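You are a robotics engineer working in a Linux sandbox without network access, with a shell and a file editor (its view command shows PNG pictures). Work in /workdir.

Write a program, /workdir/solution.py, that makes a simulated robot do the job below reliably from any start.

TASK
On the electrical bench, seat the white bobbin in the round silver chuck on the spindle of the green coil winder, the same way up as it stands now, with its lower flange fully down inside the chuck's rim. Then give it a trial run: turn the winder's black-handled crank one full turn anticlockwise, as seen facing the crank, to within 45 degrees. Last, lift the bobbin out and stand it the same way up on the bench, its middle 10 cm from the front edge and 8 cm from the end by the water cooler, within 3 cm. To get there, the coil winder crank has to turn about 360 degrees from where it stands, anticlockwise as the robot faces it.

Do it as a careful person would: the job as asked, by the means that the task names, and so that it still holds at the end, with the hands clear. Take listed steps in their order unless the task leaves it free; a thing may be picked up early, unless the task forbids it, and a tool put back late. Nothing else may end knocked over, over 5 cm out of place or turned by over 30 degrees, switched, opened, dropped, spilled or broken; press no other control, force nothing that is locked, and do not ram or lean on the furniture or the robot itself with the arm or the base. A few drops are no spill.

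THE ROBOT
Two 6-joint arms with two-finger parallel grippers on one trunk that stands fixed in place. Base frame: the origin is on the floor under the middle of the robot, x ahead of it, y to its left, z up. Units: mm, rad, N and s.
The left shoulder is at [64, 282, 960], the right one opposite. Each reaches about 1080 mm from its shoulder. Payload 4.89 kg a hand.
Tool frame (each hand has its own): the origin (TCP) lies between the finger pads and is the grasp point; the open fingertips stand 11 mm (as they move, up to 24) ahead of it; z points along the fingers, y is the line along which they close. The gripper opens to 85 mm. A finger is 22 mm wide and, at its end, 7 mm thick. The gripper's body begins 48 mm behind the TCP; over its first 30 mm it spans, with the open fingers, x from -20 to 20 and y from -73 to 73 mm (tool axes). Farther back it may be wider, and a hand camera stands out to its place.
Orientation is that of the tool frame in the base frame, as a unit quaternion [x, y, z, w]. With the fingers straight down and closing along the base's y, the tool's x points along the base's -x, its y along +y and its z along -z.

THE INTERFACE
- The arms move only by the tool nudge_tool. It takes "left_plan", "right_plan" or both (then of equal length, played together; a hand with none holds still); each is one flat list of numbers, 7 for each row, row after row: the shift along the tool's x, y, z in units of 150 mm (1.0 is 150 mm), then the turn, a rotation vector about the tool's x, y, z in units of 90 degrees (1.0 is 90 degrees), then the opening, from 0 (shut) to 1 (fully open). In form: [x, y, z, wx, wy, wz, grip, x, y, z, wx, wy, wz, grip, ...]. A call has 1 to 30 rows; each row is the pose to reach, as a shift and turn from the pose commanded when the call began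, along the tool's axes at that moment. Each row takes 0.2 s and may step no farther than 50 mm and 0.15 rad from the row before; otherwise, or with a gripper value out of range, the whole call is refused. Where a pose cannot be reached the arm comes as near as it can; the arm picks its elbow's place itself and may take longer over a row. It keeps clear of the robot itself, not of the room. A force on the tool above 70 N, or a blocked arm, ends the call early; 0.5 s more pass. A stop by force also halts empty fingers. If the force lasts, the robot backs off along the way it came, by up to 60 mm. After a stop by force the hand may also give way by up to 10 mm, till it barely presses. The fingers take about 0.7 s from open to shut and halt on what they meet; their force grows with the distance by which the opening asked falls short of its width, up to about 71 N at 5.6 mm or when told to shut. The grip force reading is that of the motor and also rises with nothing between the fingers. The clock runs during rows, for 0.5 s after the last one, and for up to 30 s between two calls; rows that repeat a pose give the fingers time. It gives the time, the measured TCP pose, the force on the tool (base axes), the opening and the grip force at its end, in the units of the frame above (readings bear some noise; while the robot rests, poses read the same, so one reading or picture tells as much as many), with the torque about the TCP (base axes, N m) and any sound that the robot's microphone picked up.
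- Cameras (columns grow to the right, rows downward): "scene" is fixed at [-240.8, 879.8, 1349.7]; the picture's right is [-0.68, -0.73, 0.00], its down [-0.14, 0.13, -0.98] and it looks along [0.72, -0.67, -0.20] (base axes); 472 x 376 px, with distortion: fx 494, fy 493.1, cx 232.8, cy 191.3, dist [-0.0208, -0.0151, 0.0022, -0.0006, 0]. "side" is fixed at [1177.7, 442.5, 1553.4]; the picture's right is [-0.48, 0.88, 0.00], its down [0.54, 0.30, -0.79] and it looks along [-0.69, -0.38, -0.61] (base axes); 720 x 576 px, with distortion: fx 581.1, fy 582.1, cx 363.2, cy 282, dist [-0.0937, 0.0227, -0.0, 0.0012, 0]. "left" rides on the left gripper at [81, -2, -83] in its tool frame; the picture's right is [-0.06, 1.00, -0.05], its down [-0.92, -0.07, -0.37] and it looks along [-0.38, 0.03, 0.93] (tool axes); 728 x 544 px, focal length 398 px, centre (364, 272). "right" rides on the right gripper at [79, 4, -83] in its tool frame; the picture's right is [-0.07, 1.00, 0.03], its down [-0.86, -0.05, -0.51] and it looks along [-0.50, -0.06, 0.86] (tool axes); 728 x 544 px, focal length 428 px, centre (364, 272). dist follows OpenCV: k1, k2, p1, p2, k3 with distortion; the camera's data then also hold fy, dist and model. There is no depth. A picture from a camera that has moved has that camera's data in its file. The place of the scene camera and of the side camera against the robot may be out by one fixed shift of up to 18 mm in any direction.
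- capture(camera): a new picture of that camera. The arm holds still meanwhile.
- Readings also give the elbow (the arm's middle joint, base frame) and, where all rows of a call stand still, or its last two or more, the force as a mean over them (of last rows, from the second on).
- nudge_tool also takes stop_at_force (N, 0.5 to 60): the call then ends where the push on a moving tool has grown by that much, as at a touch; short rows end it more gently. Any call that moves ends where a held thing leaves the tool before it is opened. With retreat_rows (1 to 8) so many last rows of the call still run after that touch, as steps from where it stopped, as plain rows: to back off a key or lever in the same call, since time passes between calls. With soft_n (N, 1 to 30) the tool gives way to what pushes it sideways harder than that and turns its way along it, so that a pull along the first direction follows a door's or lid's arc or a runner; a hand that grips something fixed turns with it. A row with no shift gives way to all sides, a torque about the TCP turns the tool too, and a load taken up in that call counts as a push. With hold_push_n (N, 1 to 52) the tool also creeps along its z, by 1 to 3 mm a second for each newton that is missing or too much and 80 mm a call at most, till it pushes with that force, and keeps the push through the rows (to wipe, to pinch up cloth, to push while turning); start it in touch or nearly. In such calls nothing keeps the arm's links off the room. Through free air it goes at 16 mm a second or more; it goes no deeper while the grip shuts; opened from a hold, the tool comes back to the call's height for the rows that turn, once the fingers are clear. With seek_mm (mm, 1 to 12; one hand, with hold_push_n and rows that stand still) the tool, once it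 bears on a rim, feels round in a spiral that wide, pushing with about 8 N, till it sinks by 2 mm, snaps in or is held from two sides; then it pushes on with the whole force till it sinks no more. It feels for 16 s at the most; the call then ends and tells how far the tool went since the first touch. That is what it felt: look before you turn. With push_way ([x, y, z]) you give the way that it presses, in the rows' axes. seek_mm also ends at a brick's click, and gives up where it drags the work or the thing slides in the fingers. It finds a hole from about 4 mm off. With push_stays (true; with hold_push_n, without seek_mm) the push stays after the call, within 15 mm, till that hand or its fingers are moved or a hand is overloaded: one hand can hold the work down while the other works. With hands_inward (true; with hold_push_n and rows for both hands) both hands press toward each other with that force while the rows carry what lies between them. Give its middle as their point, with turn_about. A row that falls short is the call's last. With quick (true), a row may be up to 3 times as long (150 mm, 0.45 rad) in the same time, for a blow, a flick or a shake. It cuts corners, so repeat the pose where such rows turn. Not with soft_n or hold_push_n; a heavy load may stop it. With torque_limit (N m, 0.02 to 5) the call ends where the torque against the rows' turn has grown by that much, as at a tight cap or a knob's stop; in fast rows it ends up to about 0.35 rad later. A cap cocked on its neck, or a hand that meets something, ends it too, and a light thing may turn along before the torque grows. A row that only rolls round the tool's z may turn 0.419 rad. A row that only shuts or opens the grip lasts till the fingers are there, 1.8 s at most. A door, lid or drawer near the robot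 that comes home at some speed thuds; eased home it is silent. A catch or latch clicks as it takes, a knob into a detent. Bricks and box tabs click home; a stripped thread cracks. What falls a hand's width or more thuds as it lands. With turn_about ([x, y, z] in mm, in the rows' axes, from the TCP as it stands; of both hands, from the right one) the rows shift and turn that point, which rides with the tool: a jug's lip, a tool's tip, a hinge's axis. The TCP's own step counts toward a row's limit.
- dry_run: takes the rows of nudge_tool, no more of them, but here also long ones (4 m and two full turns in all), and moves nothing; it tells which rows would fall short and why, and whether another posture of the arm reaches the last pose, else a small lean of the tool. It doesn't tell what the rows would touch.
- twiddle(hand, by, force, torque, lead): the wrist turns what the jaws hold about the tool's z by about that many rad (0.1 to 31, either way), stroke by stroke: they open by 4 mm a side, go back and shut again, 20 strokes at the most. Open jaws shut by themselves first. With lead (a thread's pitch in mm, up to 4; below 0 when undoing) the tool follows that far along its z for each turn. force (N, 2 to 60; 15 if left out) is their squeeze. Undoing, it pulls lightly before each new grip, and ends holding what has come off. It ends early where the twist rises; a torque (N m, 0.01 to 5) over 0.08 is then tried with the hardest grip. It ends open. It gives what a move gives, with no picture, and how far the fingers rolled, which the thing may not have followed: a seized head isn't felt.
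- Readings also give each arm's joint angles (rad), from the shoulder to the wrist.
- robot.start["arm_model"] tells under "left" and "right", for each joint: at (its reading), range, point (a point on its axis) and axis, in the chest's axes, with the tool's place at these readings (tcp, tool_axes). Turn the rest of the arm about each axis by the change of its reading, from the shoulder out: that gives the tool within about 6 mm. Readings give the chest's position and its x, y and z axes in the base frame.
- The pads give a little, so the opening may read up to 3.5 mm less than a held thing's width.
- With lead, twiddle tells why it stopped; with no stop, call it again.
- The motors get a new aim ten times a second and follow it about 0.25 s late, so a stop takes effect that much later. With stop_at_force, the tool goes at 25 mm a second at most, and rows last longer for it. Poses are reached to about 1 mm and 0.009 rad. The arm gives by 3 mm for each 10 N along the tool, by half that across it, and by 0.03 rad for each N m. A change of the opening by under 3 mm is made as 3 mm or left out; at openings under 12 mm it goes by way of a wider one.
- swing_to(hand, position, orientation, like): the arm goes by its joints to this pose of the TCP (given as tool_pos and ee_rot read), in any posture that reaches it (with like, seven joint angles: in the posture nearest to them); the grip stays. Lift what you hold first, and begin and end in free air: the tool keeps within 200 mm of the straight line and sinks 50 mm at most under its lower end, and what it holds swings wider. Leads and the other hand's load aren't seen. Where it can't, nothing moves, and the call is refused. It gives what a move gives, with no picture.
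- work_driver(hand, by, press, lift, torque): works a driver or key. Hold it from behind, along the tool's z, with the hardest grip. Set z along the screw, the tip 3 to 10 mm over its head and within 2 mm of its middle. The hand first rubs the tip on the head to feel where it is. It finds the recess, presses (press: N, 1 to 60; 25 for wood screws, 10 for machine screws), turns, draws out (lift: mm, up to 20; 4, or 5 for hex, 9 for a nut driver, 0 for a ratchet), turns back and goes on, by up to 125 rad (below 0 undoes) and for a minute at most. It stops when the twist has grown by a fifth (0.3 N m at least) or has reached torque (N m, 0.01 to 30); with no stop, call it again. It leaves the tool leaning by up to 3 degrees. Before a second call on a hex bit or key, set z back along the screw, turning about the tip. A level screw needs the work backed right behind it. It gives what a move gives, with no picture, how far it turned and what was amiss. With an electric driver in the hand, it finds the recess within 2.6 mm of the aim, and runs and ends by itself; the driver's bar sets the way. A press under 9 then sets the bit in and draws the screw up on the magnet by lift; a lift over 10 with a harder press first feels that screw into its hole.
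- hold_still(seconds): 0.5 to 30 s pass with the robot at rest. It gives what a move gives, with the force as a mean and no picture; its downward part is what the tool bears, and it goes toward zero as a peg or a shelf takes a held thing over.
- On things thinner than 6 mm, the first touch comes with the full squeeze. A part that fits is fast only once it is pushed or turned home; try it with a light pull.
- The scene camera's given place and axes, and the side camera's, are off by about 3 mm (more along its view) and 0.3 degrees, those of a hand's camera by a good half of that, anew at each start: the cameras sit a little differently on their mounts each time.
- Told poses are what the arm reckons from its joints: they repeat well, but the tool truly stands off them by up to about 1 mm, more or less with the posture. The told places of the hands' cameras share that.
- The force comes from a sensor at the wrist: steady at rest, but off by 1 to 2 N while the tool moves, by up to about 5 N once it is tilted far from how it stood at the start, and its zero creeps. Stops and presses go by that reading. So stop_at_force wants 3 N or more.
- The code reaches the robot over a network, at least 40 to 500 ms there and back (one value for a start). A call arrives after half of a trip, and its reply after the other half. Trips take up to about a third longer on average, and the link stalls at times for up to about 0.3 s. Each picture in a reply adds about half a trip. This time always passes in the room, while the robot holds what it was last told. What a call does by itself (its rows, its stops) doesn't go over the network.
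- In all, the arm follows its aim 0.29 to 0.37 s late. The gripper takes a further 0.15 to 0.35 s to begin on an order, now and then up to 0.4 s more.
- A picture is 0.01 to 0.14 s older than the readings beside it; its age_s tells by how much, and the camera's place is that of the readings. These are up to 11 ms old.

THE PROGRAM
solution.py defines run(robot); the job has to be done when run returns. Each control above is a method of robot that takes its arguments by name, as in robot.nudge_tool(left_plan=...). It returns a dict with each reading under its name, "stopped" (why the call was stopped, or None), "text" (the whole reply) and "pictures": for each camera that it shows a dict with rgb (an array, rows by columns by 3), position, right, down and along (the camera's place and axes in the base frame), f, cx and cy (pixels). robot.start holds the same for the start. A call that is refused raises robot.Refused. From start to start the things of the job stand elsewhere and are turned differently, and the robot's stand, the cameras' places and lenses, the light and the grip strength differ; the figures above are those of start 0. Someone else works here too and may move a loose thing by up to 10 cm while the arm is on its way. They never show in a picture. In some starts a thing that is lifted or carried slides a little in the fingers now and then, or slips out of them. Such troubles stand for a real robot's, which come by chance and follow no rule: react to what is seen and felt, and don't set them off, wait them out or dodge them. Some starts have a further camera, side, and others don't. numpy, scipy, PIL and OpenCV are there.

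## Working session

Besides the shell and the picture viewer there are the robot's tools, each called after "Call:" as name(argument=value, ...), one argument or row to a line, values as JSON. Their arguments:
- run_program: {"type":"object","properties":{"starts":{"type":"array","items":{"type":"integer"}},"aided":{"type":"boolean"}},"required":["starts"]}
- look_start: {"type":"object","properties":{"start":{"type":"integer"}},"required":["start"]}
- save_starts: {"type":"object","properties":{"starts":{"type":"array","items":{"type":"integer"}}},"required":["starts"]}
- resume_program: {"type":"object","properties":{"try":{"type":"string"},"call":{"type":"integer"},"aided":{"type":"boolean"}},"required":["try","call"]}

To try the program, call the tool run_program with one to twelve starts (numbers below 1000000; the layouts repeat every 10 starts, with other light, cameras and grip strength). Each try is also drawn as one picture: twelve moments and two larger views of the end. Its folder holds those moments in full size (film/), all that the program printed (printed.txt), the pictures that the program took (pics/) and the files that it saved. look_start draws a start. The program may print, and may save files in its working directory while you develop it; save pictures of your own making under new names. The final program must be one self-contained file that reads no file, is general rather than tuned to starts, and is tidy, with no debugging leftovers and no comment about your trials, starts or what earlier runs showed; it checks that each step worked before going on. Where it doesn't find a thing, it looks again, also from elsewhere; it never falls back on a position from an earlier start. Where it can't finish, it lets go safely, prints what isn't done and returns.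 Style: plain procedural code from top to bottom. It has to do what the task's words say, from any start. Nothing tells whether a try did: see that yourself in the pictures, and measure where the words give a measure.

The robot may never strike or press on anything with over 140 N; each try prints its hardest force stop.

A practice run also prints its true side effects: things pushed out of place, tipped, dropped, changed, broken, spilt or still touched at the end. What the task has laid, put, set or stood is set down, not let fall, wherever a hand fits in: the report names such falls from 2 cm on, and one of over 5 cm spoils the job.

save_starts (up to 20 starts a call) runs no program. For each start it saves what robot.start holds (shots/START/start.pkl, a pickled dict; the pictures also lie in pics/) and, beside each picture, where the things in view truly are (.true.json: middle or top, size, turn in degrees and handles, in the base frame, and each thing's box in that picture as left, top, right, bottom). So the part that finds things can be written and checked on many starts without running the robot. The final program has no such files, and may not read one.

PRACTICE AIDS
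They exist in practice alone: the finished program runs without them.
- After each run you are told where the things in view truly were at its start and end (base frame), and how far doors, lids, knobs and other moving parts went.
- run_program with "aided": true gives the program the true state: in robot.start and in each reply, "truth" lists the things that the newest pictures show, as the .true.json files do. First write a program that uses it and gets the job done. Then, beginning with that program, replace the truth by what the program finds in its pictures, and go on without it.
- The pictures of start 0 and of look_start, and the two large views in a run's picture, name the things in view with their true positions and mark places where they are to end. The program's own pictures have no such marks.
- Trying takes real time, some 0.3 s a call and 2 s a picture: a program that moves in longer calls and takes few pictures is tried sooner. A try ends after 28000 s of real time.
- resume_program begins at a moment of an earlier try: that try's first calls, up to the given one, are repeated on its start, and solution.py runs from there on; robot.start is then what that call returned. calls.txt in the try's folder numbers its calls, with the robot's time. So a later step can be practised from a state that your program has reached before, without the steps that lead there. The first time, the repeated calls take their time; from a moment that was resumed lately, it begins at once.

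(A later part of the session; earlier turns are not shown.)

```bash
cd /workdir && sed -n 1,420p solution.py
```

```text
"""Seat the bobbin in the winder's chuck, crank one turn, and stand the bobbin by the bench's corner.

Lengths are in mm and angles in rad. The winder's own frame has its origin on the bench under the
crank's pivot; its axes point to the back of the bench, to the left, and up.
"""
import itertools

import cv2
import numpy as np
from scipy import ndimage, optimize, spatial
from scipy.spatial.transform import Rotation

HANDS = ("left", "right")
UP = np.array([0.0, 0.0, 1.0])
FULL_OPENING = 85.0
FROM_FRONT, FROM_END = 100.0, 80.0

# The winder's shape at scale 1. Its place, heading and scale are measured in the pictures.
CHUCK = np.array([74.5, 128.0, 51.0])
RIM_HEIGHT, RIM_RADIUS = 6.5, 37.7
PIVOT_HEIGHT, CRANK_RADIUS = 91.0, 58.5
HANDLE_ROOT, HANDLE_GRIP, HANDLE_TIP, HANDLE_RADIUS = -14.0, -58.0, -80.0, 11.4
PLATE = np.array([[-41.0, -84.0, 0.0], [193.0, 235.0, 6.0]])
HOUSING = np.array([[4.0, -56.0, 0.0], [147.0, 56.0, 143.0]])
PANEL = np.array([[21.0, -46.0, 143.0], [131.0, 46.0, 143.0]])
STEP = np.array([[29.0, 55.0, 0.0], [118.0, 196.0, 44.0]])
SPOOL = np.array([[138.0, 137.0, 0.0], [188.0, 187.0, 88.0]])
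EYELET = np.array([[115.0, 94.0, 0.0], [125.0, 104.0, 82.0]])
BUTTON = np.array([[43.0, -10.0, 143.0], [64.0, 10.0, 161.0]])
HUB = np.array([[-14.0, -30.0, 60.0], [4.0, 30.0, 122.0]])
CRANK_SWEEP = np.array([[-80.0, -70.0, 21.0], [0.0, 70.0, 161.0]])
BENCH_THICKNESS, CLUTTER_HEIGHT = 35.0, 75.0
SEARCH_AREA = np.array([520.0, 900.0])
BOBBIN_RADIUS, BOBBIN_HEIGHT = 29.0, 43.0
FLANGE_SHARE, HOLE_SHARE, CORE_SHARE = 0.052, 0.171, 0.42

# Generous bounds of the furniture round the winder: bench, drawers, wall, pillar and water cooler.
FURNITURE = np.array([[[-195, -195, -900], [520, 2700, 0]], [[-320, 60, -900], [0, 2700, -45]],
                      [[470, -3000, -900], [900, 3000, 2000]], [[190, -950, -900], [900, -410, 2000]]], float)

# The crank's grip does not spin, so the hand rolls with it and takes a new hold between strokes. They
# are cut so that a pad's face pushes the handle along its way. Each is given as: its end, the angle at
# which the hand is upright (degrees from the top), and how far the fingers keep back (mm).
STROKES = ((90, 37, 0.0), (150, 143, 3.0), (210, 180, 9.0), (270, 217, 0.0), (360, 323, 0.0))
GRIP_DEPTH, FINGER_ROOM, GRIP_FORCE = 4.0, 18.0, 10.0
LONGEST_LEAD = 26.0
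LEVEL = np.radians(2.5)
ATTEMPTS = 7

# The bobbin is carried just high enough to clear its ground even if it has slid down to the fingertips.
CLEARANCE, HOVER = 30.0, 14.0

# Weights of red, green and blue that tell a thing from its ground.
PALE, DARK, GREEN = (0.9, -0.3, 0.3), (1.5, -2.0, 0.25), (-0.8, 1.5, -0.7)

state = {}


# ---------------------------------------------------------------- geometry

def unit(v):
    v = np.asarray(v, float)
    return v / np.maximum(np.linalg.norm(v, axis=-1, keepdims=True), 1e-9)


def turn(vector):
    return Rotation.from_rotvec(vector).as_matrix()


def turn_between(a, b):
    axis = np.cross(a, b)
    return turn(unit(axis) * np.arctan2(np.linalg.norm(axis), a @ b))


def tilt_of(bobbin):
    return np.arccos(min(bobbin["axis"][2], 1.0))


def fingers_down(heading, lean=0.0):
    """Tool axes with the fingers down, leaning ahead along the heading, and the camera behind."""
    return turn(UP * heading) @ turn([0.0, -lean, 0.0]) @ np.diag([-1.0, 1.0, -1.0])


def to_base(winder, points):
    return winder["origin"] + winder["scale"] * np.asarray(points, float) @ turn(UP * winder["heading"]).T


def to_winder(winder, points):
    return (np.asarray(points, float) - winder["origin"]) @ turn(UP * winder["heading"]) / winder["scale"]


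def on_handle(along, angle):
    """A point of the handle's axis in the winder's frame; the angle runs anticlockwise from the top."""
    return np.array([along, CRANK_RADIUS * np.sin(angle), PIVOT_HEIGHT + CRANK_RADIUS * np.cos(angle)])


# ---------------------------------------------------------------- reach and clearance

def tool_pose(hand):
    return np.array(state[hand + "_tool_pos"], float), Rotation.from_quat(state[hand + "_ee_rot"]).as_matrix()


def measure_arm(start, hand):
    """The lengths of the arm's links, and how its camera sits on the tool."""
    model = start["arm_model"][hand]
    point, across = np.array(model["point"]), np.array(model["axis"][1])
    links = np.diff(point[[1, 3, 4]], axis=0)
    upper, fore = np.linalg.norm(links - np.outer(links @ across, across), axis=1)
    wrist_to_tcp = np.array(model["tcp"]) - point[5]
    position, axes = tool_pose(hand)
    camera = start["pictures"][hand]
    return {"base": point[0] + start["chest position"], "offset": (point[5] - point[0]) @ across,
            "upper": upper, "fore": fore,
            "wrist": abs(wrist_to_tcp @ model["axis"][5]), "tool": abs(wrist_to_tcp @ model["axis"][6]),
            "eye": axes.T @ (camera["position"] - position),
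            "gaze": axes.T @ unit(camera["along"] - 0.18 * np.asarray(camera["down"]))}


def arm_balls(hand, pose):
    """Balls (x, y, z, radius) round the arm's links at this tool pose, and the reach that is left."""
    arm, (position, axes) = state["arms"][hand], pose
    centre = position - arm["tool"] * axes[:, 2]
    out = centre - arm["base"]
    heading = np.arctan2(out[1], out[0]) - np.arcsin(np.clip(arm["offset"] / np.hypot(*out[:2]), -1, 1))
    across = np.array([-np.sin(heading), np.cos(heading), 0.0])
    ahead = unit(np.cross(axes[:, 2], across))
    wrist = centre - arm["wrist"] * ahead
    forearm_end = wrist - arm["offset"] * across
    span = forearm_end - arm["base"]
    length = np.linalg.norm(span)
    along = (length ** 2 + arm["upper"] ** 2 - arm["fore"] ** 2) / (2 * length)
    rise = np.sqrt(max(arm["upper"] ** 2 - along ** 2, 0.0))
    elbow = arm["base"] + along * unit(span) + rise * np.cross(unit(span), across)
    spare = min(arm["upper"] + arm["fore"] - length, length - 250, np.hypot(*out[:2]) - 220,
                500 * (0.95 - abs(axes[:, 2] @ across)), 500 * (0.85 - axes[:, 0] @ ahead))
    centres = np.vstack([centre, wrist, np.linspace(forearm_end, elbow, 6)])
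    return np.column_stack([centres, np.full(len(centres), 68.0)]), spare


def hand_balls(hand, pose, opening):
    """Balls (x, y, z, radius) round the gripper; the last one is the camera."""
    half = opening / 2
    tip = np.sqrt(57.2 ** 2 - (half - 4.9) ** 2) - 32
    finger = [(7, half + 3.5, tip - back, 4.5) for back in (4, 12, 20, 28, 35)]
    finger += [(0, half + 3.5, tip - 4, 4.5), (3, half + 8, tip - 22, 8), (8, half + 10, tip - 43, 11),
               (6, half + 22, tip - 51, 9), (5, half / 2 + 42, -64, 10), (5, 60, -80, 11),
               (10, half / 2 + 10, -58, 11), (0, 20, -88, 28)]
    balls = [(a * x, b * y, z, r) for x, y, z, r in finger for a in (-1, 1) for b in (-1, 1)]
    balls += [(-44, y, z, 14) for y in (-8, 8) for z in (-93, -110, -128)]
    balls += [(0, 0, -115, 42), (0, 0, -150, 45), (0, 0, -195, 48)]
    balls = np.array(balls + [(*(state["arms"][hand]["eye"] + [6, 0, -13]), 31)], float)
    return np.column_stack([pose[0] + balls[:, :3] @ pose[1].T, balls[:, 3]])


def room_gap(balls, with_crank=True):
    """How far these balls stay from the winder and the furniture."""
    winder = state["winder"]
    boxes = [PLATE + [[0, 0, 0], [0, 0, 5]], HOUSING, STEP, SPOOL, EYELET, BUTTON, HUB, *FURNITURE]
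    if with_crank:
        boxes.append([on_handle(HANDLE_TIP, winder["crank"]) - [0, 12, 12], on_handle(0, winder["crank"]) + 12])
    boxes = np.array(boxes)
    local = to_winder(winder, balls[:, :3])[:, None]
    outside = np.maximum(np.maximum(boxes[:, 0] - local, local - boxes[:, 1]), 0)
    return (np.linalg.norm(outside, axis=2).min(axis=1) * winder["scale"] - balls[:, 3]).min()


def clutter_gap(balls):
    """How far these balls stay from whatever else was seen standing on the bench."""
    winder = state["winder"]
    beside = state["clutter"].query(balls[:, :2])[0]
    above = np.maximum(balls[:, 2] - winder["origin"][2] - CLUTTER_HEIGHT * winder["scale"], 0)
    return (np.hypot(beside, above) - balls[:, 3]).min()


def margins(hand, pose, opening, with_crank=True):
    """The reach that is left at this pose, and the arm's gaps to the fixed things and to the clutter."""
    links, spare = arm_balls(hand, pose)
    balls = np.vstack([links, hand_balls(hand, pose, opening)])
    return spare, room_gap(balls, with_crank), clutter_gap(balls)


def pose_cost(hand, poses, opening, with_crank=True):
    """Near 0 for roomy poses within easy reach; infinite if one is blocked or out of reach."""
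    cost = 0.0
    for pose in poses:
        spare, gap, beside = margins(hand, pose, opening, with_crank)
        if spare < 8 or gap < 2:
            return np.inf
        cost = max(cost, 25 / spare + 12 / min(gap, 25) + max(15 - beside, 0) / 5)
    return cost


def roomiest(hand, paths, opening, enough):
    """The first of these paths that leaves enough room, or else the least tight, and the room that it lacks."""
    lacks = []
    for path in paths:
        gaps = np.array([margins(hand, pose, opening) for pose in steps_along(path[0], path[1:], 20.0)]) * [4, 1, 1]
        lack = np.maximum(enough - gaps.min(axis=1), 0)
        lacks.append(lack.max() + lack.mean())
    lacks = lacks + np.linspace(0, 3, len(paths))
    return paths[np.argmin(lacks)], lacks.min()


# ---------------------------------------------------------------- moving

def steps_along(start, path, stride=40.0, twist=0.12):
    steps = []
    position, axes = start
    for goal, goal_axes in path:
        spin = Rotation.from_matrix(axes.T @ goal_axes).as_rotvec()
        count = int(max(np.linalg.norm(goal - position) / stride, np.linalg.norm(spin) / twist)) + 1
        steps += [(position + (goal - position) * k / count, axes @ turn(spin * k / count))
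                  for k in range(1, count + 1)]
        position, axes = goal, goal_axes
    return steps


def move(robot, hand, path, stride=40.0, aim=None, **limits):
    """Moves the tool through these poses in straight lines. Returns why it stopped early, or None.

    An arm under load stands off the pose that it was last sent to; that pose is then given as aim.
    """
    steps = steps_along(aim or tool_pose(hand), path, stride)
    for first in range(0, len(steps), 26):
        position, axes = aim or tool_pose(hand)
        chunk = steps[first:first + 26]
        rows = [[*(axes.T @ (p - position) / 150), *(Rotation.from_matrix(axes.T @ a).as_rotvec() / (np.pi / 2)),
                 state["opening"][hand] / FULL_OPENING] for p, a in chunk + chunk[-1:] * 2]
        state.update(robot.nudge_tool(**{hand + "_plan": np.ravel(rows).tolist()}, **limits))
        if state["stopped"]:
            return state["stopped"]
        aim = chunk[-1]
    return None


def set_opening(robot, hand, opening):
    state["opening"][hand] = float(np.clip(opening, 0, FULL_OPENING))
    state.update(robot.nudge_tool(**{hand + "_plan": ([0.0] * 6 + [state["opening"][hand] / FULL_OPENING]) * 5}))


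def travel(robot, hand, goal):
    """Takes the empty hand to a pose through free air, over the winder if the straight way is tight."""
    path = ends = [tool_pose(hand), goal]
    if "winder" in state:
        arches = [[(p + UP * (level - p[2]), axes) for p, axes in ends if p[2] < level]
                  for level in state["winder"]["origin"][2] + np.array([0, 170, 230, 290, 360])]
        path, _ = roomiest(hand, [[ends[0], *arch, goal] for arch in arches], state["opening"][hand], 27)
    stopped = move(robot, hand, path[1:])
    if stopped or np.linalg.norm(tool_pose(hand)[0] - goal[0]) > 15:
        raise RuntimeError(f"the {hand} hand did not get where it was sent ({stopped or 'out of reach'})")


def rest_pose(hand):
    side = 1 if hand == "left" else -1
    height = max(state["winder"]["origin"][2] + 380, 1200)
    return np.array([320.0, side * 400.0, height]), fingers_down(0.0)


def take_turn(robot, hand):
    """Makes room for this hand by sending the other one to rest."""
    other = HANDS[1 - HANDS.index(hand)]
    if np.linalg.norm(tool_pose(other)[0] - rest_pose(other)[0]) > 20:
        travel(robot, other, rest_pose(other))


def gazing_pose(hand, eye, target):
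    """The tool pose that puts the camera at the eye and shows the target clear of the fingers."""
    arm, way = state["arms"][hand], unit(target - eye)
    axes = fingers_down(np.arctan2(way[1], way[0]))
    axes = turn_between(axes @ arm["gaze"], way) @ axes
    return eye - axes @ arm["eye"], axes


def backed_off(pose, distance, aside=0.0):
    position, axes = pose
    return position + distance * unit(UP - axes[:, 2]) + aside * axes[:, 1], axes


def round_bobbin():
    """The opening with which the fingers pass the bobbin."""
    return min(2 * state["radius"] + FINGER_ROOM, FULL_OPENING)


def viewing_poses(grip):
    return [backed_off(grip, 85, 35), backed_off(grip, 85, -32)]


def grip_pose(foot, axes, axis=UP):
    """The tool on the upper flange of the bobbin as it stands on this foot."""
    return foot + axis * (state["height"] - GRIP_DEPTH), turn_between(UP, axis) @ axes


def skimming(start, end):
    """The bobbin's foot from one place to another, always just high enough to clear what lies under it."""
    winder, feet = state["winder"], np.linspace(start, end, 60)
    rim = CHUCK + [[-RIM_RADIUS, -RIM_RADIUS, 0], [RIM_RADIUS, RIM_RADIUS, RIM_HEIGHT]]
    boxes, berths = np.array([PLATE, STEP, rim, HOUSING, SPOOL, EYELET]), np.array([18, 18, 25, 8, 8, 8])
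    local = to_winder(winder, feet)[:, None, :2]
    outside = np.linalg.norm(local - np.clip(local, boxes[:, 0, :2], boxes[:, 1, :2]), axis=2) * winder["scale"]
    ground = np.where(outside < state["radius"] + berths, boxes[:, 1, 2], 0).max(axis=1)
    ground = np.maximum(ground, CLUTTER_HEIGHT * (state["clutter"].query(feet[:, :2])[0] < state["radius"] + 8))
    feet[:, 2] = winder["origin"][2] + ground * winder["scale"] + CLEARANCE
    steps = np.flatnonzero(np.diff(ground))
    return feet[np.unique([0, *steps, *(steps + 1), len(feet) - 1])]


def carry_path(plan, target, pose_of):
    """A low and short path on which the bobbin gets to just over the target, and the room that it lacks."""
    winder, source, (hand, here, there) = state["winder"], state["bobbin"]["foot"], plan
    routes = [[source, target]]
    for lane in (-80, -100, -115, -130):
        first, second = to_base(winder, [[min(lane, x), y, 0] for x, y, _ in to_winder(winder, [source, target])])
        routes += [[source, first, target], [source, second, target], [source, first, second, target]]
    spin, paths = Rotation.from_matrix(here.T @ there).as_rotvec(), []
    for route in routes:
        feet = np.vstack(list(map(skimming, route, route[1:])))
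        strides = np.linalg.norm(np.diff(feet[:, :2], axis=0, prepend=feet[:1, :2]), axis=1) + 0.01
        path = [pose_of(foot, here @ turn(spin * part)) for foot, part in zip(feet, strides.cumsum() / strides.sum())]
        paths.append((strides @ (feet[:, 2] - winder["origin"][2]) ** 2, path))
    paths.sort(key=lambda entry: entry[0])
    return roomiest(hand, [path for height, path in paths if height < 2.5 * paths[0][0]], 2 * state["radius"], 12)


def plan_carry(target):
    """The hand, and its axes at either end, for carrying the bobbin upright to a place."""
    headings = state["winder"]["heading"] + np.radians(np.arange(-120, 121, 12))
    best, best_cost = None, np.inf
    for hand, lean in itertools.product(HANDS, np.radians([14, 22, 6, 30, 38])):
        costs = []
        for foot in (state["bobbin"]["foot"], target):
            grips = [grip_pose(foot, fingers_down(heading, lean)) for heading in headings]
            out = foot - state["arms"][hand]["base"]
            costs.append([pose_cost(hand, [grip, backed_off(grip, 30), *viewing_poses(grip)], round_bobbin())
                          for grip in grips] + 0.2 * (headings - np.arctan2(out[1], out[0])) ** 2)
        total = np.add.outer(*costs) + 0.2 * np.abs(np.subtract.outer(headings, headings)) + 3 * lean ** 2
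        if total.min() < best_cost:
            plan = hand, *(fingers_down(headings[k], lean) for k in np.unravel_index(np.argmin(total), total.shape))
            cost = total.min() + carry_path(plan, target, grip_pose)[1] / 8
            if cost < best_cost:
                best, best_cost = plan, cost
    if best is None:
        raise RuntimeError("no hand can reach both the bobbin and the place where it has to go")
    return best


def crank_pose(angle, roll, lean, back=0.0):
    """The tool on the handle at this crank angle, rolled about the crank's axis and drawn back."""
    winder = state["winder"]
    shaft = turn(UP * winder["heading"]) @ [-1.0, 0.0, 0.0]
    axes = turn(shaft * roll) @ fingers_down(winder["heading"], lean)
    return to_base(winder, on_handle(HANDLE_GRIP, angle)) - back * axes[:, 2], axes


def stroke_from(angle):
    """For the stroke that begins at this crank angle: where it ends, where the hand is upright in it,
    and how far back from the handle's middle the fingers stay."""
    lap = 360 * np.floor((np.degrees(angle) + 12) / 360)
    end, upright, back = next(stroke for stroke in STROKES if lap + stroke[0] > np.degrees(angle) + 12)
    return np.radians(lap + end), np.radians(lap + upright), back


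def plan_crank():
    """The hand and its lean for a whole turn of the crank."""
    options = []
    for hand in HANDS:
        for lean in np.radians([24, 30, 36, 42]):
            poses, first = [], 0
            for end, upright, back in STROKES:
                poses += [crank_pose(np.radians(angle), np.radians(angle - upright), lean, back)
                          for angle in np.linspace(first, end, 3)]
                first = end
            options.append((pose_cost(hand, poses, 34.0, with_crank=False), hand, lean))
    cost, hand, lean = min(options)
    if not np.isfinite(cost):
        raise RuntimeError("no hand can follow the crank all the way round")
    return hand, lean


# ---------------------------------------------------------------- pictures

def prepare(camera, fingers=np.zeros((0, 4))):
    return {"rgb": cv2.GaussianBlur(np.asarray(camera["rgb"], np.float32), (0, 0), 0.7),
            "eye": np.asarray(camera["position"], float),
            "axes": np.array([camera["right"], camera["down"], camera["along"]], float),
            "f": camera["f"], "centre": np.array([camera["cx"], camera["cy"]]) - 0.5, "fingers": fingers}


def look(robot, hand):
    fingers = hand_balls(hand, tool_pose(hand), state[hand + "_gripper_width"])[:-4]
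    return prepare(robot.capture(camera=hand)["pictures"][hand], fingers)


def project(picture, points):
    local = (points - picture["eye"]) @ picture["axes"].T
    return picture["centre"] + picture["f"] * local[..., :2] / np.maximum(local[..., 2:], 1.0)


def sight_lines(picture, pixels):
    flat = (np.asarray(pixels, float) - picture["centre"]) / picture["f"]
    return unit(flat @ picture["axes"][:2] + picture["axes"][2])


def on_level(picture, lines, height):
    """Where these lines of sight come down to a height."""
    return picture["eye"] + lines * (height - picture["eye"][2]) / np.minimum(lines[..., 2:], -1e-3)


def colours(picture, pixels):
    where = [pixels[..., 1], pixels[..., 0]]
    return np.stack([ndimage.map_coordinates(picture["rgb"][..., k], where, order=1, mode="nearest")
                     for k in range(3)], axis=-1)


def in_view(picture, points, winder=None, boxes=(HOUSING, STEP, SPOOL)):
    """Which points are in the picture, hidden neither by the fingers nor by these parts of the winder."""
    pixels = project(picture, points)
    seen = np.all((pixels > 4) & (pixels < np.array(picture["rgb"].shape[1::-1]) - 5), axis=1)
    balls = picture["fingers"][:, :3] - picture["eye"]
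    passing = (balls ** 2).sum(axis=1) - (unit(points - picture["eye"]) @ balls.T) ** 2
    seen &= np.all(passing > (picture["fingers"][:, 3] + 1.5) ** 2, axis=1)
```

```bash
cd /workdir && sed -n 420,780p solution.py
```

```text
    seen &= np.all(passing > (picture["fingers"][:, 3] + 1.5) ** 2, axis=1)
    if winder is not None:
        local = to_winder(winder, points)
        way = to_winder(winder, picture["eye"]) - local + 1e-6
        for box in boxes:
            low, high = (box[0] + 1 - local) / way, (box[1] - 1 - local) / way
            seen &= np.maximum(np.minimum(low, high).max(axis=1), 0) > np.maximum(low, high).min(axis=1)
    return seen


def find_edges(picture, outline, reach):
    """Looks across an outline for the strongest fall in colour.

    An outline is (points, tangents, outward directions, colour weights, usable). Returns which points
    were tried, the pixels found, the outward normals in the picture, and whether each edge is distinct.
    """
    points, tangents, outward, weights, usable = outline
    tried = np.flatnonzero(usable)
    points = points[tried]
    pixels = project(picture, points)
    along = unit(project(picture, points + tangents[tried]) - pixels)
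    normals = along[:, ::-1] * [1, -1]
    normals *= np.sign(((project(picture, points + outward[tried]) - pixels) * normals).sum(axis=1))[:, None]
    shifts = np.arange(-reach - 1.5, reach + 1.6, 0.5)
    line = pixels[:, None] + shifts[:, None] * normals[:, None]
    profile = sum(colours(picture, line + k * along[:, None]) for k in (-1.2, 0, 1.2)) / 3
    profile = (profile * np.broadcast_to(weights, (len(usable), 3))[tried, None]).sum(axis=2)
    fall = profile[:, :-4] - profile[:, 4:]
    peaks = (fall[:, 1:-1] >= fall[:, :-2]) & (fall[:, 1:-1] > fall[:, 2:])
    best = np.argmax(peaks * fall[:, 1:-1] * (1 - 0.4 * (shifts[3:-3] / reach) ** 2), axis=1) + 1
    rows = np.arange(len(tried))
    before, top, after = fall[rows, best - 1], fall[rows, best], fall[rows, best + 1]
    shift = shifts[best + 2] + 0.25 * np.clip((after - before) / np.maximum(2 * top - before - after, 1e-3), -1, 1)
    return tried, pixels + shift[:, None] * normals, normals, peaks[rows, best - 1] & (top > 5)


def contrast(pictures, outline_of, values, step):
    """How evenly the colour falls across a shape's outline, from a step inside it to a step outside."""
    falls = [np.zeros(5)]
    for picture in pictures:
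        points, _, outward, weights, usable = outline_of(values, picture)
        inside, outside = (colours(picture, project(picture, points + way * step * outward)) for way in (-1, 1))
        falls.append(np.tanh(((inside - outside) * weights).sum(axis=1) / 20)[usable])
    return np.concatenate(falls).mean()


def fit_outline(pictures, outline_of, guess, spread, reaches, tolerance=1.5):
    """Fits a shape's values to its edges in the pictures; spread says how far each may be from the guess.

    Returns the values and the share of the outline that lies on edges.
    """
    values = guess = np.array(guess, float)
    spread, share = np.array(spread, float), 0.0
    for reach in reaches:
        edges = [find_edges(picture, outline_of(values, picture), reach) for picture in pictures]
        if sum(distinct.sum() for *_, distinct in edges) < 12:
            return values, 0.0

        def misses(trial, edges=edges):
            return np.concatenate([((project(picture, outline_of(trial, picture)[0][tried]) - pixels) * normals)
                                   .sum(axis=1)[distinct]
                                   for picture, (tried, pixels, normals, distinct) in zip(pictures, edges)])

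        miss = misses(values)
        slopes = np.column_stack([(misses(values + 1e-5 * step) - miss) / 1e-5 for step in np.diag(spread)])
        slopes[np.abs(slopes).max(axis=1) > 2000] = 0
        change = np.zeros(len(values))
        for width in np.geomspace(reach, max(reach / 6, 0.5), 8):
            weighted = slopes.T / (1 + ((miss + slopes @ change) / width) ** 2) ** 2
            change = np.linalg.solve(weighted @ slopes + 2 * np.eye(len(values)),
                                     2 * (guess - values) / spread - weighted @ miss)
        values = values + change * spread
        share = (np.abs(miss + slopes @ change) < tolerance).sum() / sum(len(tried) for tried, *_ in edges)
    return values, share


def ring(count, axes=np.eye(3)):
    """Outward directions and tangents round a circle that lies across the third of these axes."""
    angles = np.arange(count) * 2 * np.pi / count
    outward = np.outer(np.cos(angles), axes[:, 0]) + np.outer(np.sin(angles), axes[:, 1])
    return outward, np.cross(axes[:, 2], outward)


def grid(low, high, counts):
    return np.stack(np.meshgrid(*map(np.linspace, low, high, counts), indexing="ij"), axis=-1).reshape(-1, 3)


def join_outlines(parts):
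    parts = [(*np.broadcast_arrays(*part[:4]), part[4]) for part in parts]
    return tuple(np.concatenate(column) for column in zip(*parts))


# ---------------------------------------------------------------- finding the winder

def pale_spots(picture, count=12):
    """The pixels of pale patches on a green ground, as the winder's panel, its chuck and the bobbin are."""
    red, green, blue = np.moveaxis(np.log(picture["rgb"][::2, ::2] + 40), 2, 0)
    ground = cv2.GaussianBlur(np.clip((green - 0.65 * red - 0.35 * blue - 0.03) / 0.1, 0, 1), (0, 0), 22)
    strength, red = np.zeros_like(red), ndimage.grey_closing(red, 5)
    for size in (5, 7, 10, 14, 20, 28):
        smooth = cv2.GaussianBlur(red, (0, 0), size / 2)
        around = [ndimage.shift(smooth, 2 * size * way[:2], order=0, mode="nearest") for way in ring(10)[0]]
        strength = np.maximum(strength, (smooth - np.sort(around, axis=0)[-5:].mean(axis=0)) * ground)
    peaks = np.argwhere((strength == ndimage.maximum_filter(strength, 13)) & (strength > 0.02))
    return 2.0 * peaks[np.argsort(-strength[tuple(peaks.T)])[:count], ::-1]


def winder_likeness(pictures, winder):
    """How well the colours of the winder's main parts, put in this place, agree with the pictures."""
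    surround = grid(PLATE[0] - [18, 18, 0], PLATE[1] + [18, 18, -6], (8, 10, 1))
    parts = [(grid(PANEL[0] + [8, 8, 0], PANEL[1] - [8, 8, 0], (10, 2, 1)), (215, 215, 215)),
             (CHUCK + UP * RIM_HEIGHT + 25 * ring(12)[0], (185, 188, 195)),
             (grid(PLATE[0] + [14, 25, 6], PLATE[1] - [14, 25, 0], (7, 9, 1)), (95, 97, 95)),
             (surround[np.any((surround < PLATE[0]) | (surround > PLATE[1]), axis=1)], (95, 150, 122)),
             (grid(SPOOL[0] + [12, 12, 88], SPOOL[1] - [12, 12, 0], (2, 2, 1)), (70, 70, 75))]
    points = to_base(winder, np.vstack([part for part, _ in parts]))
    wanted = np.log(np.vstack([np.tile(colour, (len(part), 1)) for part, colour in parts]))
    scores = []
    for picture in pictures:
        seen = in_view(picture, points, winder)
        if seen.sum() < 40:
            return 0.0
        pair = [wanted[seen], np.log(colours(picture, project(picture, points[seen])) + 5)]
        pair = [tone - 0.7 * tone.mean(axis=1, keepdims=True) for tone in pair]
        expected, found = (unit((tone - tone.mean(axis=0)).ravel()) for tone in pair)
        scores.append(expected @ found)
    return min(scores)


def as_winder(values):
    return {"origin": values[:3], "heading": values[3], "scale": values[4]}


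def rim_outline(centre, radius, picture, winder):
    outward, tangents = ring(60)
    points = centre + radius * outward
    return points, tangents, outward, PALE, in_view(picture, points, winder, (HOUSING, SPOOL))


def box_side(picture, winder, box, across, side, weights):
    """The outline of one side of a flat box, which is given in the winder's frame."""
    axes, sign = turn(UP * winder["heading"]), 2 * side - 1
    line = np.linspace(box[0], box[1], 22)[2:-2]
    line[:, across] = box[side, across]
    line[:, 2] = box[int(sign * (to_winder(winder, picture["eye"])[across] - box[side, across]) < 0), 2]
    points = to_base(winder, line)
    return points, axes[:, 1 - across], sign * axes[:, across], weights, in_view(picture, points, winder)


def winder_outline(values, picture):
    """The edges of the winder's base plate, its white panel and the chuck's rim."""
    winder = as_winder(values)
    rim = rim_outline(to_base(winder, CHUCK + UP * RIM_HEIGHT), RIM_RADIUS * winder["scale"], picture, winder)
    return join_outlines([rim] + [box_side(picture, winder, box, across, side, weights)
                                  for box, weights in ((PLATE, DARK), (PANEL, PALE))
                                  for across in (0, 1) for side in (0, 1)])


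def spot_winder(pictures):
    """The winder's place, heading and scale from two pictures taken well apart, or None."""
    def unlikeness(values):
        return -winder_likeness(pictures, as_winder(values)) + abs(values[4] - np.clip(values[4], 0.8, 1.1))

    eyes = np.array([picture["eye"] for picture in pictures])
    guesses = []
    for lines in itertools.product(*(sight_lines(picture, pale_spots(picture)) for picture in pictures)):
        depths = np.linalg.lstsq(np.transpose(lines) * [1, -1], eyes[1] - eyes[0], rcond=None)[0]
        ends = eyes + np.array(lines) * depths[:, None]
        if 100 < depths.min() and depths.max() < 1300 and np.linalg.norm(ends[0] - ends[1]) < 35:
            guesses += [np.array([*(ends.mean(axis=0) - 0.95 * turn(UP * heading) @ part), heading, 0.95])
                        for heading in np.radians(np.arange(-100, 101, 10))
                        for part in (PANEL.mean(axis=0), CHUCK + UP * RIM_HEIGHT)]
    spread = np.array([15, 15, 15, 0.1, 0.05])
    guesses = [optimize.minimize(unlikeness, guess, method="Nelder-Mead", options={
        "initial_simplex": np.vstack([guess, guess + np.diag(spread)]), "maxfev": 150}).x
        for guess in sorted(guesses, key=unlikeness)[:6]]
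    for guess in sorted(guesses, key=unlikeness):
        values, share = fit_outline(pictures, winder_outline, guess, spread, (10, 7, 5, 3, 3))
        if share > 0.5 and unlikeness(values) < -0.6:
            return as_winder(values)
    return None


def handle_outline(winder, angle, picture):
    """The two long sides of the crank's black handle."""
    axis = turn(UP * winder["heading"])[:, 0]
    line = to_base(winder, [on_handle(along, angle) for along in np.linspace(HANDLE_TIP + 9, HANDLE_ROOT - 9, 20)])
    side = HANDLE_RADIUS * winder["scale"] * unit(np.cross(axis, line[0] - picture["eye"]))
    return join_outlines([(line + outward, axis, unit(outward), DARK, in_view(picture, line + outward, winder))
                          for outward in (side, -side)])


def spot_crank(pictures, winder):
    """The crank's angle from the top, anticlockwise, or None. Angles near the last known one are favoured."""
    def outline(values, picture):
        return handle_outline(winder, values[0], picture)

    changes = np.radians(np.arange(-180, 180, 3))
    guesses = winder.get("crank", 0.0) + changes[:, None]
    scores = np.array([contrast(pictures, outline, guess, 5) for guess in guesses])
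    if "crank" in winder:
        scores[np.abs(changes) < 0.5] += 0.3
    values, share = fit_outline(pictures, outline, guesses[np.argmax(scores)], [0.1], (14, 8, 5), tolerance=3.5)
    return values[0] if share > 0.45 else None


def spot_chuck(pictures, winder):
    """The middle of the chuck's floor, measured on its rim, or None."""
    def outline(values, picture):
        return rim_outline(values[:3], values[3], picture, winder)

    guesses = [[*to_base(winder, CHUCK + UP * (RIM_HEIGHT + rise)), RIM_RADIUS * winder["scale"]]
               for rise in (0, 7, -7, 14)]
    values, share = max((fit_outline(pictures, outline, guess, [5, 5, 4, 0.3], (14, 8, 5, 3, 2)) for guess in guesses),
                        key=lambda fit: fit[1])
    return values[:3] - UP * RIM_HEIGHT * winder["scale"] if share > 0.7 else None


# ---------------------------------------------------------------- finding the bench's corner and the clutter

def spot_corner(pictures, winder):
    """The corner of the bench's front edge and its right end, by the cooler, in the winder's frame, or None."""
    def outline(corner, picture):
        top = np.array([[*corner, -BENCH_THICKNESS], [*(corner + 300), 0.0]])
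        return join_outlines([box_side(picture, winder, top, across, 0, GREEN) for across in (0, 1)])

    corner = PLATE[0, :2] - 50
    for way in np.tile(np.eye(2), (2, 1)):
        corner = max((corner + way * (PLATE[0, :2] - margin - corner) for margin in range(20, 400, 5)),
                     key=lambda trial: contrast(pictures, outline, trial, 7))
    corner, share = fit_outline(pictures, outline, corner, [20, 20], (6, 4), tolerance=3.5)
    return corner if share > 0.5 else None


def spot_clutter(pictures, winder, corner):
    """The places beside the winder where no picture shows the bench's bare green top."""
    local = grid([*(corner + 25), 0], [*(corner + SEARCH_AREA), 0], (62, 110, 1))
    points = to_base(winder, local)
    on_plate = np.all((local[:, :2] > PLATE[0, :2] - 20) & (local[:, :2] < PLATE[1, :2] + 20), axis=1)
    seen, bare = np.zeros((2, len(points)), bool)
    for picture in pictures:
        shown = in_view(picture, points, winder, np.array([HOUSING, STEP, SPOOL, CRANK_SWEEP]) + [[-12], [12]])
        green = np.log(colours(picture, project(picture, points)) + 20) @ GREEN
        seen |= shown
        bare |= shown & (green > np.median(green[shown & ~on_plate]) * 0.55 + np.percentile(green[on_plate], 15) * 0.45)
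    covered = ndimage.binary_opening((seen & ~bare & ~on_plate).reshape(62, 110), np.ones((3, 3)))
    return points[covered.ravel(), :2]


# ---------------------------------------------------------------- finding the bobbin

def as_bobbin(values):
    return {"foot": values[:3], "axis": turn([*values[3:5], 0.0]) @ UP, "radius": values[5], "height": values[6]}


def bobbin_outline(bobbin, picture, in_chuck):
    """The hole in the bobbin's top, and its flanges' edges where they stand out against their ground."""
    foot, axis, radius, height = (bobbin[key] for key in ("foot", "axis", "radius", "height"))
    outward, tangents = ring(48, turn_between(UP, axis))
    eye, thickness = picture["eye"] - foot, FLANGE_SHARE * height
    near = outward @ eye > radius
    beside_core = np.abs(outward @ unit(np.cross(axis, eye))) > CORE_SHARE + 0.08
    hole = foot + (height - thickness / 4) * axis + HOLE_SHARE * radius * outward[::4]
    parts = [(hole, tangents[::4], -outward[::4], PALE, np.ones(len(hole), bool))]
    for level, other, free in ((height, thickness, beside_core | ~near),
                               (thickness, height, np.where(near, not in_chuck, beside_core))):
        points = radius * outward + np.outer(level - thickness * near, axis)
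        lines = points - eye
        for face in (other, other - thickness):
            passing = points + lines * ((face - points @ axis) / (lines @ axis))[:, None]
            free = free & (np.linalg.norm(passing - face * axis, axis=1) > radius + 2)
        parts.append((foot + points, tangents, outward, PALE, free))
    *outline, free = join_outlines(parts)
    return *outline, free & in_view(picture, outline[0], state["winder"])


def fit_bobbin(pictures, guess, spread, reaches=(22, 13, 8, 5, 3, 2.5)):
    """Measures the bobbin near a guess; spread is for its place, level, tilt, radius and height.

    Returns it with the share of its outline that was seen.
    """
    tilt = Rotation.from_matrix(turn_between(UP, guess["axis"])).as_rotvec()[:2]
    in_chuck = np.all(np.abs(to_winder(state["winder"], guess["foot"]) - CHUCK) < [16, 16, 9])
    values, share = fit_outline(pictures, lambda trial, picture: bobbin_outline(as_bobbin(trial), picture, in_chuck),
                                [*guess["foot"], *tilt, state["radius"], state["height"]],
                                np.repeat(spread, [2, 1, 2, 1, 1]), reaches, tolerance=1.8)
    return as_bobbin(values), share


def ground_under(points):
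    """The points of the bench, the winder's plate or step, or the chuck's floor under these points."""
    local = to_winder(state["winder"], points) * [1, 1, 0]
    for box in (PLATE, STEP):
        over = np.all(((local > box[0]) & (local < box[1]))[..., :2], axis=-1)
        local[..., 2] = np.where(over, box[1, 2], local[..., 2])
    local[..., 2] = np.where(np.linalg.norm((local - CHUCK)[..., :2], axis=-1) < RIM_RADIUS, CHUCK[2], local[..., 2])
    return to_base(state["winder"], local)


def spot_bobbin(picture):
    """Searches a picture for the bobbin, standing anywhere on or round the winder. Returns it, or None."""
    winder, corner, radius, height = (state[key] for key in ("winder", "corner", "radius", "height"))
    feet = ground_under(to_base(winder, grid([*corner, 0], [*(corner + SEARCH_AREA), 0], (105, 180, 1))))
    feet = feet[in_view(picture, feet + UP * height, winder)]
    toward = unit((picture["eye"] - feet) * [1, 1, 0])[:, None]
    angles = np.radians([75, 105, 135, 165, 195, 225, 255, 285, -80, -50, -17, 17, 50, 80])[:, None]
    outward = np.cos(angles) * toward + np.sin(angles) * np.cross(UP, toward)
    centres = feet[:, None] + np.outer([height] * 8 + [0.0] * 6, UP)
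    inside, outside = (np.log(colours(picture, project(picture, centres + (radius + step) * outward)) @ PALE + 80)
                       for step in (-7, 7))
    even = np.minimum(inside, np.sort(inside, axis=1)[:, 2:3] + 0.1)
    feet = feet[np.argsort(np.tanh((outside - even) / 0.2).mean(axis=1))]
    guesses = [to_base(winder, CHUCK)]
    while len(feet) and len(guesses) < 5:
        guesses.append(feet[0])
        feet = feet[np.linalg.norm(feet - feet[0], axis=1) > 20]
    fits = [fit_bobbin([picture], {"foot": foot, "axis": UP}, (10, 3, 0.08, 0.7, 1), (12, 8, 5, 4, 3))
            for foot in guesses]
    bobbin, share = max(fits, key=lambda fit: fit[1])
    return bobbin if share > 0.7 else None


# ---------------------------------------------------------------- looking round

def overlook(robot, target, offset=(0.0, 0.0, 0.0)):
    """A picture of the target from each hand, high up and well apart."""
    for hand in sorted(HANDS, key=lambda name: tool_pose(name)[0][2]):
        eye = state["lookout"] + offset + [0.0, 220.0 if hand == "left" else -220.0, 0.0]
        state["opening"][hand] = FULL_OPENING
        travel(robot, hand, gazing_pose(hand, eye, target))
    return [look(robot, hand) for hand in HANDS]


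def look_from(robot, hand, poses):
    pictures = []
    for pose in poses:
        travel(robot, hand, pose)
        pictures.append(look(robot, hand))
    return pictures


def find_bobbin(robot, pictures):
    """Searches these pictures for the bobbin, and then new ones from elsewhere."""
    views = [([-80, 80, 0], (0, 0, 0)), ([0, 330, 0], (80, 90, 30)), ([0, -60, 0], (80, -90, 30)),
             ([120, 120, 0], (200, 0, 30))]
    while True:
        bobbin = next(filter(None, map(spot_bobbin, pictures)), None)
        if bobbin:
            state["bobbin"] = bobbin
            return
        if not views:
            raise RuntimeError("the bobbin is not standing anywhere in sight")
        target, offset = views.pop(0)
        pictures = overlook(robot, to_base(state["winder"], target), offset)


def survey(robot):
    """Finds the winder and its crank, the bench's corner, the bobbin, and what else stands about."""
    winder = None
    for ahead, aside, offset in ((320, 0, (0, 0, 0)), (420, 0, (90, 0, 0)), (320, -220, (40, -80, 30)),
                                 (320, 220, (40, 80, 30)), (200, 0, (0, 0, 50)), (480, 0, (180, 0, 0))):
```

```bash
cd /workdir && sed -n 780,1100p solution.py
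```

```text
                                 (320, 220, (40, 80, 30)), (200, 0, (0, 0, 50)), (480, 0, (180, 0, 0))):
        target = to_base(winder, [-20, 50, 50]) if winder else state["lookout"] + [ahead, aside, -470]
        pictures = overlook(robot, target, offset)
        winder = spot_winder(pictures)
        if winder:
            crank, corner = spot_crank(pictures, winder), spot_corner(pictures, winder)
            if crank is not None and corner is not None:
                break
    else:
        raise RuntimeError("the coil winder, its crank or the bench's corner was not found")
    clutter = np.vstack([spot_clutter(pictures, winder, corner), [1e4, 1e4]])
    state.update(winder=dict(winder, crank=crank), corner=corner, clutter=spatial.cKDTree(clutter), sized=False,
                 radius=BOBBIN_RADIUS * winder["scale"], height=BOBBIN_HEIGHT * winder["scale"])
    find_bobbin(robot, pictures)
    feet = np.linspace(state["bobbin"]["foot"], state["bobbin"]["foot"] + UP * state["height"], 4)
    hidden = np.vstack([on_level(picture, feet - picture["eye"], winder["origin"][2]) for picture in pictures])
    apart = spatial.cKDTree(hidden[:, :2]).query(clutter)[0] > state["radius"] + 8
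    state["clutter"] = spatial.cKDTree(clutter[apart])


def measure_bobbin(robot, hand, axes):
    """Measures the bobbin from two close views. False if it is no longer near where it was last seen."""
    known = state["bobbin"]
    pictures = look_from(robot, hand, viewing_poses(grip_pose(known["foot"], axes)))
    spread = (8, 6, 0.15, 0.05, 0.3) if state["sized"] else (8, 6, 0.15, 2, 2)
    bobbin, share = max((fit_bobbin(pictures, guess, spread) for guess in (known, spot_bobbin(pictures[-1])) if guess),
                        key=lambda fit: fit[1])
    if share < 0.7:
        return False
    state.update(bobbin=bobbin)
    if not state["sized"]:
        state.update(radius=bobbin["radius"], height=bobbin["height"], sized=True)
    return np.linalg.norm((bobbin["foot"] - known["foot"])[:2]) < 14


def still_there(picture):
    bobbin, share = fit_bobbin([picture], state["bobbin"], (3, 2, 0.02, 0.05, 1), (8, 5, 3))
    return share > 0.55 and np.linalg.norm(bobbin["foot"] - state["bobbin"]["foot"]) < 4


def measure_chuck(robot, hand, axes):
    """The middle of the chuck's floor as this hand's camera has it. The winder's place is set by it."""
    winder = state["winder"]
    for rise in (0, 25):
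        grip = grip_pose(to_base(winder, CHUCK) + UP * rise, axes)
        chuck = spot_chuck(look_from(robot, hand, viewing_poses(grip) + [backed_off(grip, 22)]), winder)
        if chuck is not None:
            winder["origin"] = winder["origin"] + 0.8 * (chuck - to_base(winder, CHUCK))
            return chuck
    raise RuntimeError("the chuck's rim could not be made out")


# ---------------------------------------------------------------- handling the bobbin

def holding(hand):
    return state[hand + "_gripper_force"] > 2 and abs(state[hand + "_gripper_width"] - 2 * state["radius"]) < 6


def let_go(robot, hand):
    """Opens the fingers where they are and draws the hand back."""
    set_opening(robot, hand, round_bobbin())
    state["carrier"] = None
    move(robot, hand, [backed_off(tool_pose(hand), 70)], 15)


def pick_up(robot, hand, axes):
    """Closes in on the bobbin, checking at each stage that it is still there, and grips its upper flange."""
    if not measure_bobbin(robot, hand, axes):
        return False
    bobbin = state["bobbin"]
    grip = grip_pose(bobbin["foot"], axes, bobbin["axis"])
    if not still_there(*look_from(robot, hand, [backed_off(grip, 35)])):
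        return False
    if move(robot, hand, [grip], 10, stop_at_force=10) or not still_there(look(robot, hand)):
        return False
    for squeeze in (4.0, 7.5, 11.0):
        set_opening(robot, hand, 2 * state["radius"] - squeeze)
        if state[hand + "_gripper_force"] > GRIP_FORCE:
            break
    position, now = tool_pose(hand)
    state.update(carrier=hand, in_hand=(now.T @ (bobbin["foot"] - position), now.T @ bobbin["axis"]))
    return holding(hand)


def measure_held(robot, hand):
    """Sees how the bobbin sits in the fingers now, as it may have slid. False if it is not there."""
    position, axes = tool_pose(hand)
    foot, axis = state["in_hand"]
    picture = look(robot, hand)
    guesses = [{"foot": position + axes @ (foot + [across, 0, along]), "axis": axes @ axis}
               for along in (0, 11, 22) for across in (0, 12, -12)]
    bobbin, share = max((fit_bobbin([picture], guess, (6, 6, 0.15, 0.05, 1)) for guess in guesses),
                        key=lambda fit: fit[1])
    state["bobbin"] = bobbin if share > 0.55 else guesses[0]
    state["in_hand"] = axes.T @ (state["bobbin"]["foot"] - position), axes.T @ state["bobbin"]["axis"]
    return holding(hand)


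def held_pose(foot, axes):
    """The tool pose near these axes in which the held bobbin is upright on this foot."""
    axes = turn_between(axes @ state["in_hand"][1], UP) @ axes
    return foot - axes @ state["in_hand"][0], axes


def carry(robot, hand, target, axes):
    """Carries the bobbin to just over the target. False if it is lost."""
    stopped = move(robot, hand, carry_path((hand, tool_pose(hand)[1], axes), target, held_pose)[0], 20)
    if stopped and holding(hand):
        raise RuntimeError(f"the carried bobbin was held up ({stopped})")
    return not stopped


def lower(robot, hand, pose, depth):
    """Lowers the tool through this pose, and so much farther, until what it holds touches down."""
    return move(robot, hand, [pose, (pose[0] - UP * depth, pose[1])], 2, stop_at_force=5)


def set_down(robot, hand, target, axes):
    """Lines the bobbin up over the target by sight and lowers it until it touches. False if it is lost."""
    for _ in range(4):
        if not measure_held(robot, hand):
            return False
        pose = held_pose(target + UP * HOVER, axes)
        if np.linalg.norm(pose[0] - tool_pose(hand)[0]) < 2 and tilt_of(state["bobbin"]) < LEVEL:
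            break
        move(robot, hand, [pose], 10)
    stopped = lower(robot, hand, pose, HOVER + 22)
    state["bobbin"] = {"foot": target, "axis": UP}
    if holding(hand) and not stopped:
        raise RuntimeError("the bobbin did not touch down where it should")
    return holding(hand)


def put_bobbin(robot, plan, target):
    """One attempt to bring the bobbin to a place. Afterwards it is looked at again, wherever it is."""
    hand, here, there = plan
    placed = pick_up(robot, hand, here) and carry(robot, hand, target, there) and set_down(robot, hand, target, there)
    let_go(robot, hand)
    if placed and measure_bobbin(robot, hand, there):
        return True
    find_bobbin(robot, [look(robot, hand)])
    return False


def start_carry(robot, target):
    plan = plan_carry(target)
    take_turn(robot, plan[0])
    state["opening"][plan[0]] = round_bobbin()
    return plan


# ---------------------------------------------------------------- working the crank

def held_angle(hand, near):
    """The crank's angle, from where the handle's circle passes midway between the shut fingers."""
    position, axes = tool_pose(hand)
    angles = near + np.radians(np.arange(-32, 20, 0.5))
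    handles = to_base(state["winder"], [on_handle(HANDLE_GRIP, angle) for angle in angles])
    return angles[np.argmin(np.abs((handles - position) @ axes[:, 1]))]


def push_crank(robot, hand, lean, stroke):
    """Takes the gripped handle to the stroke's end, then eases off. False if it would not go.

    The arm gives under load, so it aims ahead of the handle by as much as the handle has lagged. A little
    lag is left, so that the hand's roll helps the crank along and does not brake it.
    """
    winder, (end, upright, back) = state["winder"], stroke
    aim, sent = tool_pose(hand), winder["crank"]
    for _ in range(8):
        angles = np.linspace(sent, min(sent + np.radians(31), end), 6)
        path, sent = [], angles[-1]
        for angle in angles:
            position, axes = crank_pose(angle, angle - upright, lean, back)
            way = turn(UP * winder["heading"]) @ [0.0, np.cos(angle), -np.sin(angle)]
            path.append((position + state["lead"] * way, axes))
        stopped = move(robot, hand, path, 10, aim)
        aim = tool_pose(hand) if stopped else path[-1]
        winder["crank"] = held_angle(hand, sent)
        lag = (sent - winder["crank"] - np.radians(2)) * CRANK_RADIUS * winder["scale"]
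        state["lead"] = np.clip(state["lead"] + 0.8 * lag, 0, LONGEST_LEAD)
        if stopped or end - winder["crank"] < np.radians(5) or not on_crank(hand):
            break
    move(robot, hand, [tool_pose(hand)], 10, aim)
    return not stopped and on_crank(hand) and end - winder["crank"] < np.radians(11)


def on_crank(hand):
    return abs(state[hand + "_gripper_width"] - 2 * HANDLE_RADIUS * state["winder"]["scale"]) < 7


def wind(robot, goal):
    """Turns the crank toward the goal stroke by stroke, until it is there or a stroke fails, and lets go."""
    winder, roll = state["winder"], 0.0
    hand, lean = plan_crank()
    take_turn(robot, hand)
    state["opening"][hand] = 2 * HANDLE_RADIUS * winder["scale"] + FINGER_ROOM
    travel(robot, hand, crank_pose(winder["crank"], roll, lean, 50))
    going = not move(robot, hand, [crank_pose(winder["crank"], roll, lean, 9)], 15, stop_at_force=15)
    while going and goal - winder["crank"] > np.radians(11):
        angle = winder["crank"]
        end, upright, back = stroke_from(angle)
        path = [crank_pose(angle, step, lean, 9) for step in np.linspace(roll, angle - upright, 18)]
        if move(robot, hand, path + [crank_pose(angle, angle - upright, lean, back)]):
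            break
        set_opening(robot, hand, 0)
        going = on_crank(hand) and push_crank(robot, hand, lean, (min(end, goal), upright, back))
        roll = min(end, goal) - upright
        set_opening(robot, hand, 2 * HANDLE_RADIUS * winder["scale"] + 13)
    position, axes = tool_pose(hand)
    move(robot, hand, [(position - 55 * axes[:, 2], axes)], 15)


def check_crank(robot):
    """Corrects the crank's angle by sight; its whole turns are counted from where the hand has taken it.

    Low down the handle hardly shows against the grey plate. Then it stays where the fingers last felt it.
    """
    winder = state["winder"]
    for offset in ((0, 0, 0), (40, 80, 30), (40, -80, 30)):
        angle = spot_crank(overlook(robot, winder["origin"], offset), winder)
        if angle is not None:
            winder["crank"] = angle
            return
    if np.cos(winder["crank"]) > 0:
        raise RuntimeError("the crank's handle could not be made out")


# ---------------------------------------------------------------- the job

def seat_bobbin(robot):
    chuck = plan = None
    for _ in range(ATTEMPTS):
        if chuck is None or np.linalg.norm(state["bobbin"]["foot"] - chuck) > 70:
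            plan = start_carry(robot, to_base(state["winder"], CHUCK))
            chuck = measure_chuck(robot, plan[0], plan[2])
        else:
            plan = (plan[0], plan[2], plan[2])
            take_turn(robot, plan[0])
        if put_bobbin(robot, plan, chuck):
            bobbin = state["bobbin"]
            off = bobbin["foot"] - chuck
            if tilt_of(bobbin) > LEVEL:
                # A bobbin that has caught on the rim leans toward the chuck's true middle.
                chuck = chuck + 1.5 * unit(bobbin["axis"] * [1, 1, 0])
            elif np.hypot(*off[:2]) < 6 and off[2] < 10:
                return
    raise RuntimeError("the bobbin would not go down into the chuck")


def turn_crank(robot):
    """Looks at the crank and winds it on, until it stands one turn from where it stood at first."""
    winder, before = state["winder"], -np.inf
    for _ in range(ATTEMPTS):
        check_crank(robot)
        goal = state.setdefault("crank_goal", winder["crank"] + 2 * np.pi)
        if abs(goal - winder["crank"]) < np.radians(25):
            return
        if winder["crank"] - before < np.radians(5) and state["lead"] >= LONGEST_LEAD:
            break
        before = winder["crank"]
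        wind(robot, goal)
    raise RuntimeError(f"the crank stands {np.degrees(abs(goal - winder['crank'])):.0f} degrees off one turn")


def stand_bobbin(robot):
    winder = state["winder"]
    place = np.array([*(state["corner"] + np.array([FROM_FRONT, FROM_END]) / winder["scale"]), 0.0])
    from_plate = (place - np.clip(place, *PLATE)) * winder["scale"]
    give_way = np.clip(state["radius"] + 12 - np.linalg.norm(from_plate), 0, 15)
    target = to_base(winder, place + unit(from_plate) * give_way / winder["scale"])
    for _ in range(ATTEMPTS):
        if put_bobbin(robot, start_carry(robot, target), target):
            off = state["bobbin"]["foot"] - to_base(winder, place)
            if tilt_of(state["bobbin"]) < LEVEL and np.hypot(*off[:2]) < 22:
                return
    raise RuntimeError("the bobbin could not be stood in its place")


def clear_hands(robot):
    """Sets down what is still held, and takes both hands away from the bench."""
    hand = state["carrier"]
    if hand:
        if holding(hand):
            lower(robot, hand, tool_pose(hand), tool_pose(hand)[0][2] - state["winder"]["origin"][2] - 25)
        let_go(robot, hand)
    if "winder" in state:
        for hand in sorted(HANDS, key=lambda name: tool_pose(name)[0][2]):
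            if state["opening"][hand] == 0:
                set_opening(robot, hand, 40)
            travel(robot, hand, rest_pose(hand))


def run(robot):
    state.clear()
    state.update(robot.start)
    between = (tool_pose("left")[0] + tool_pose("right")[0]) / 2
    state.update(arms={hand: measure_arm(robot.start, hand) for hand in HANDS}, carrier=None, lead=0.0,
                 opening=dict.fromkeys(HANDS, FULL_OPENING), lookout=np.array([400.0, between[1], between[2] + 190]))
    to_do = [(survey, "find the winder and the bobbin"), (seat_bobbin, "seat the bobbin in the chuck"),
             (turn_crank, "turn the crank"), (stand_bobbin, "stand the bobbin on the bench"),
             (turn_crank, "see that the crank has stayed at one turn")]
    try:
        while to_do:
            to_do[0][0](robot)
            to_do.pop(0)
    except (RuntimeError, robot.Refused) as trouble:
        print(f"Not done: {'; '.join(words for _, words in to_do)}. Reason: {trouble}")
    try:
        clear_hands(robot)
    except (RuntimeError, robot.Refused) as trouble:
        print(f"The hands may not be clear: {trouble}")
```

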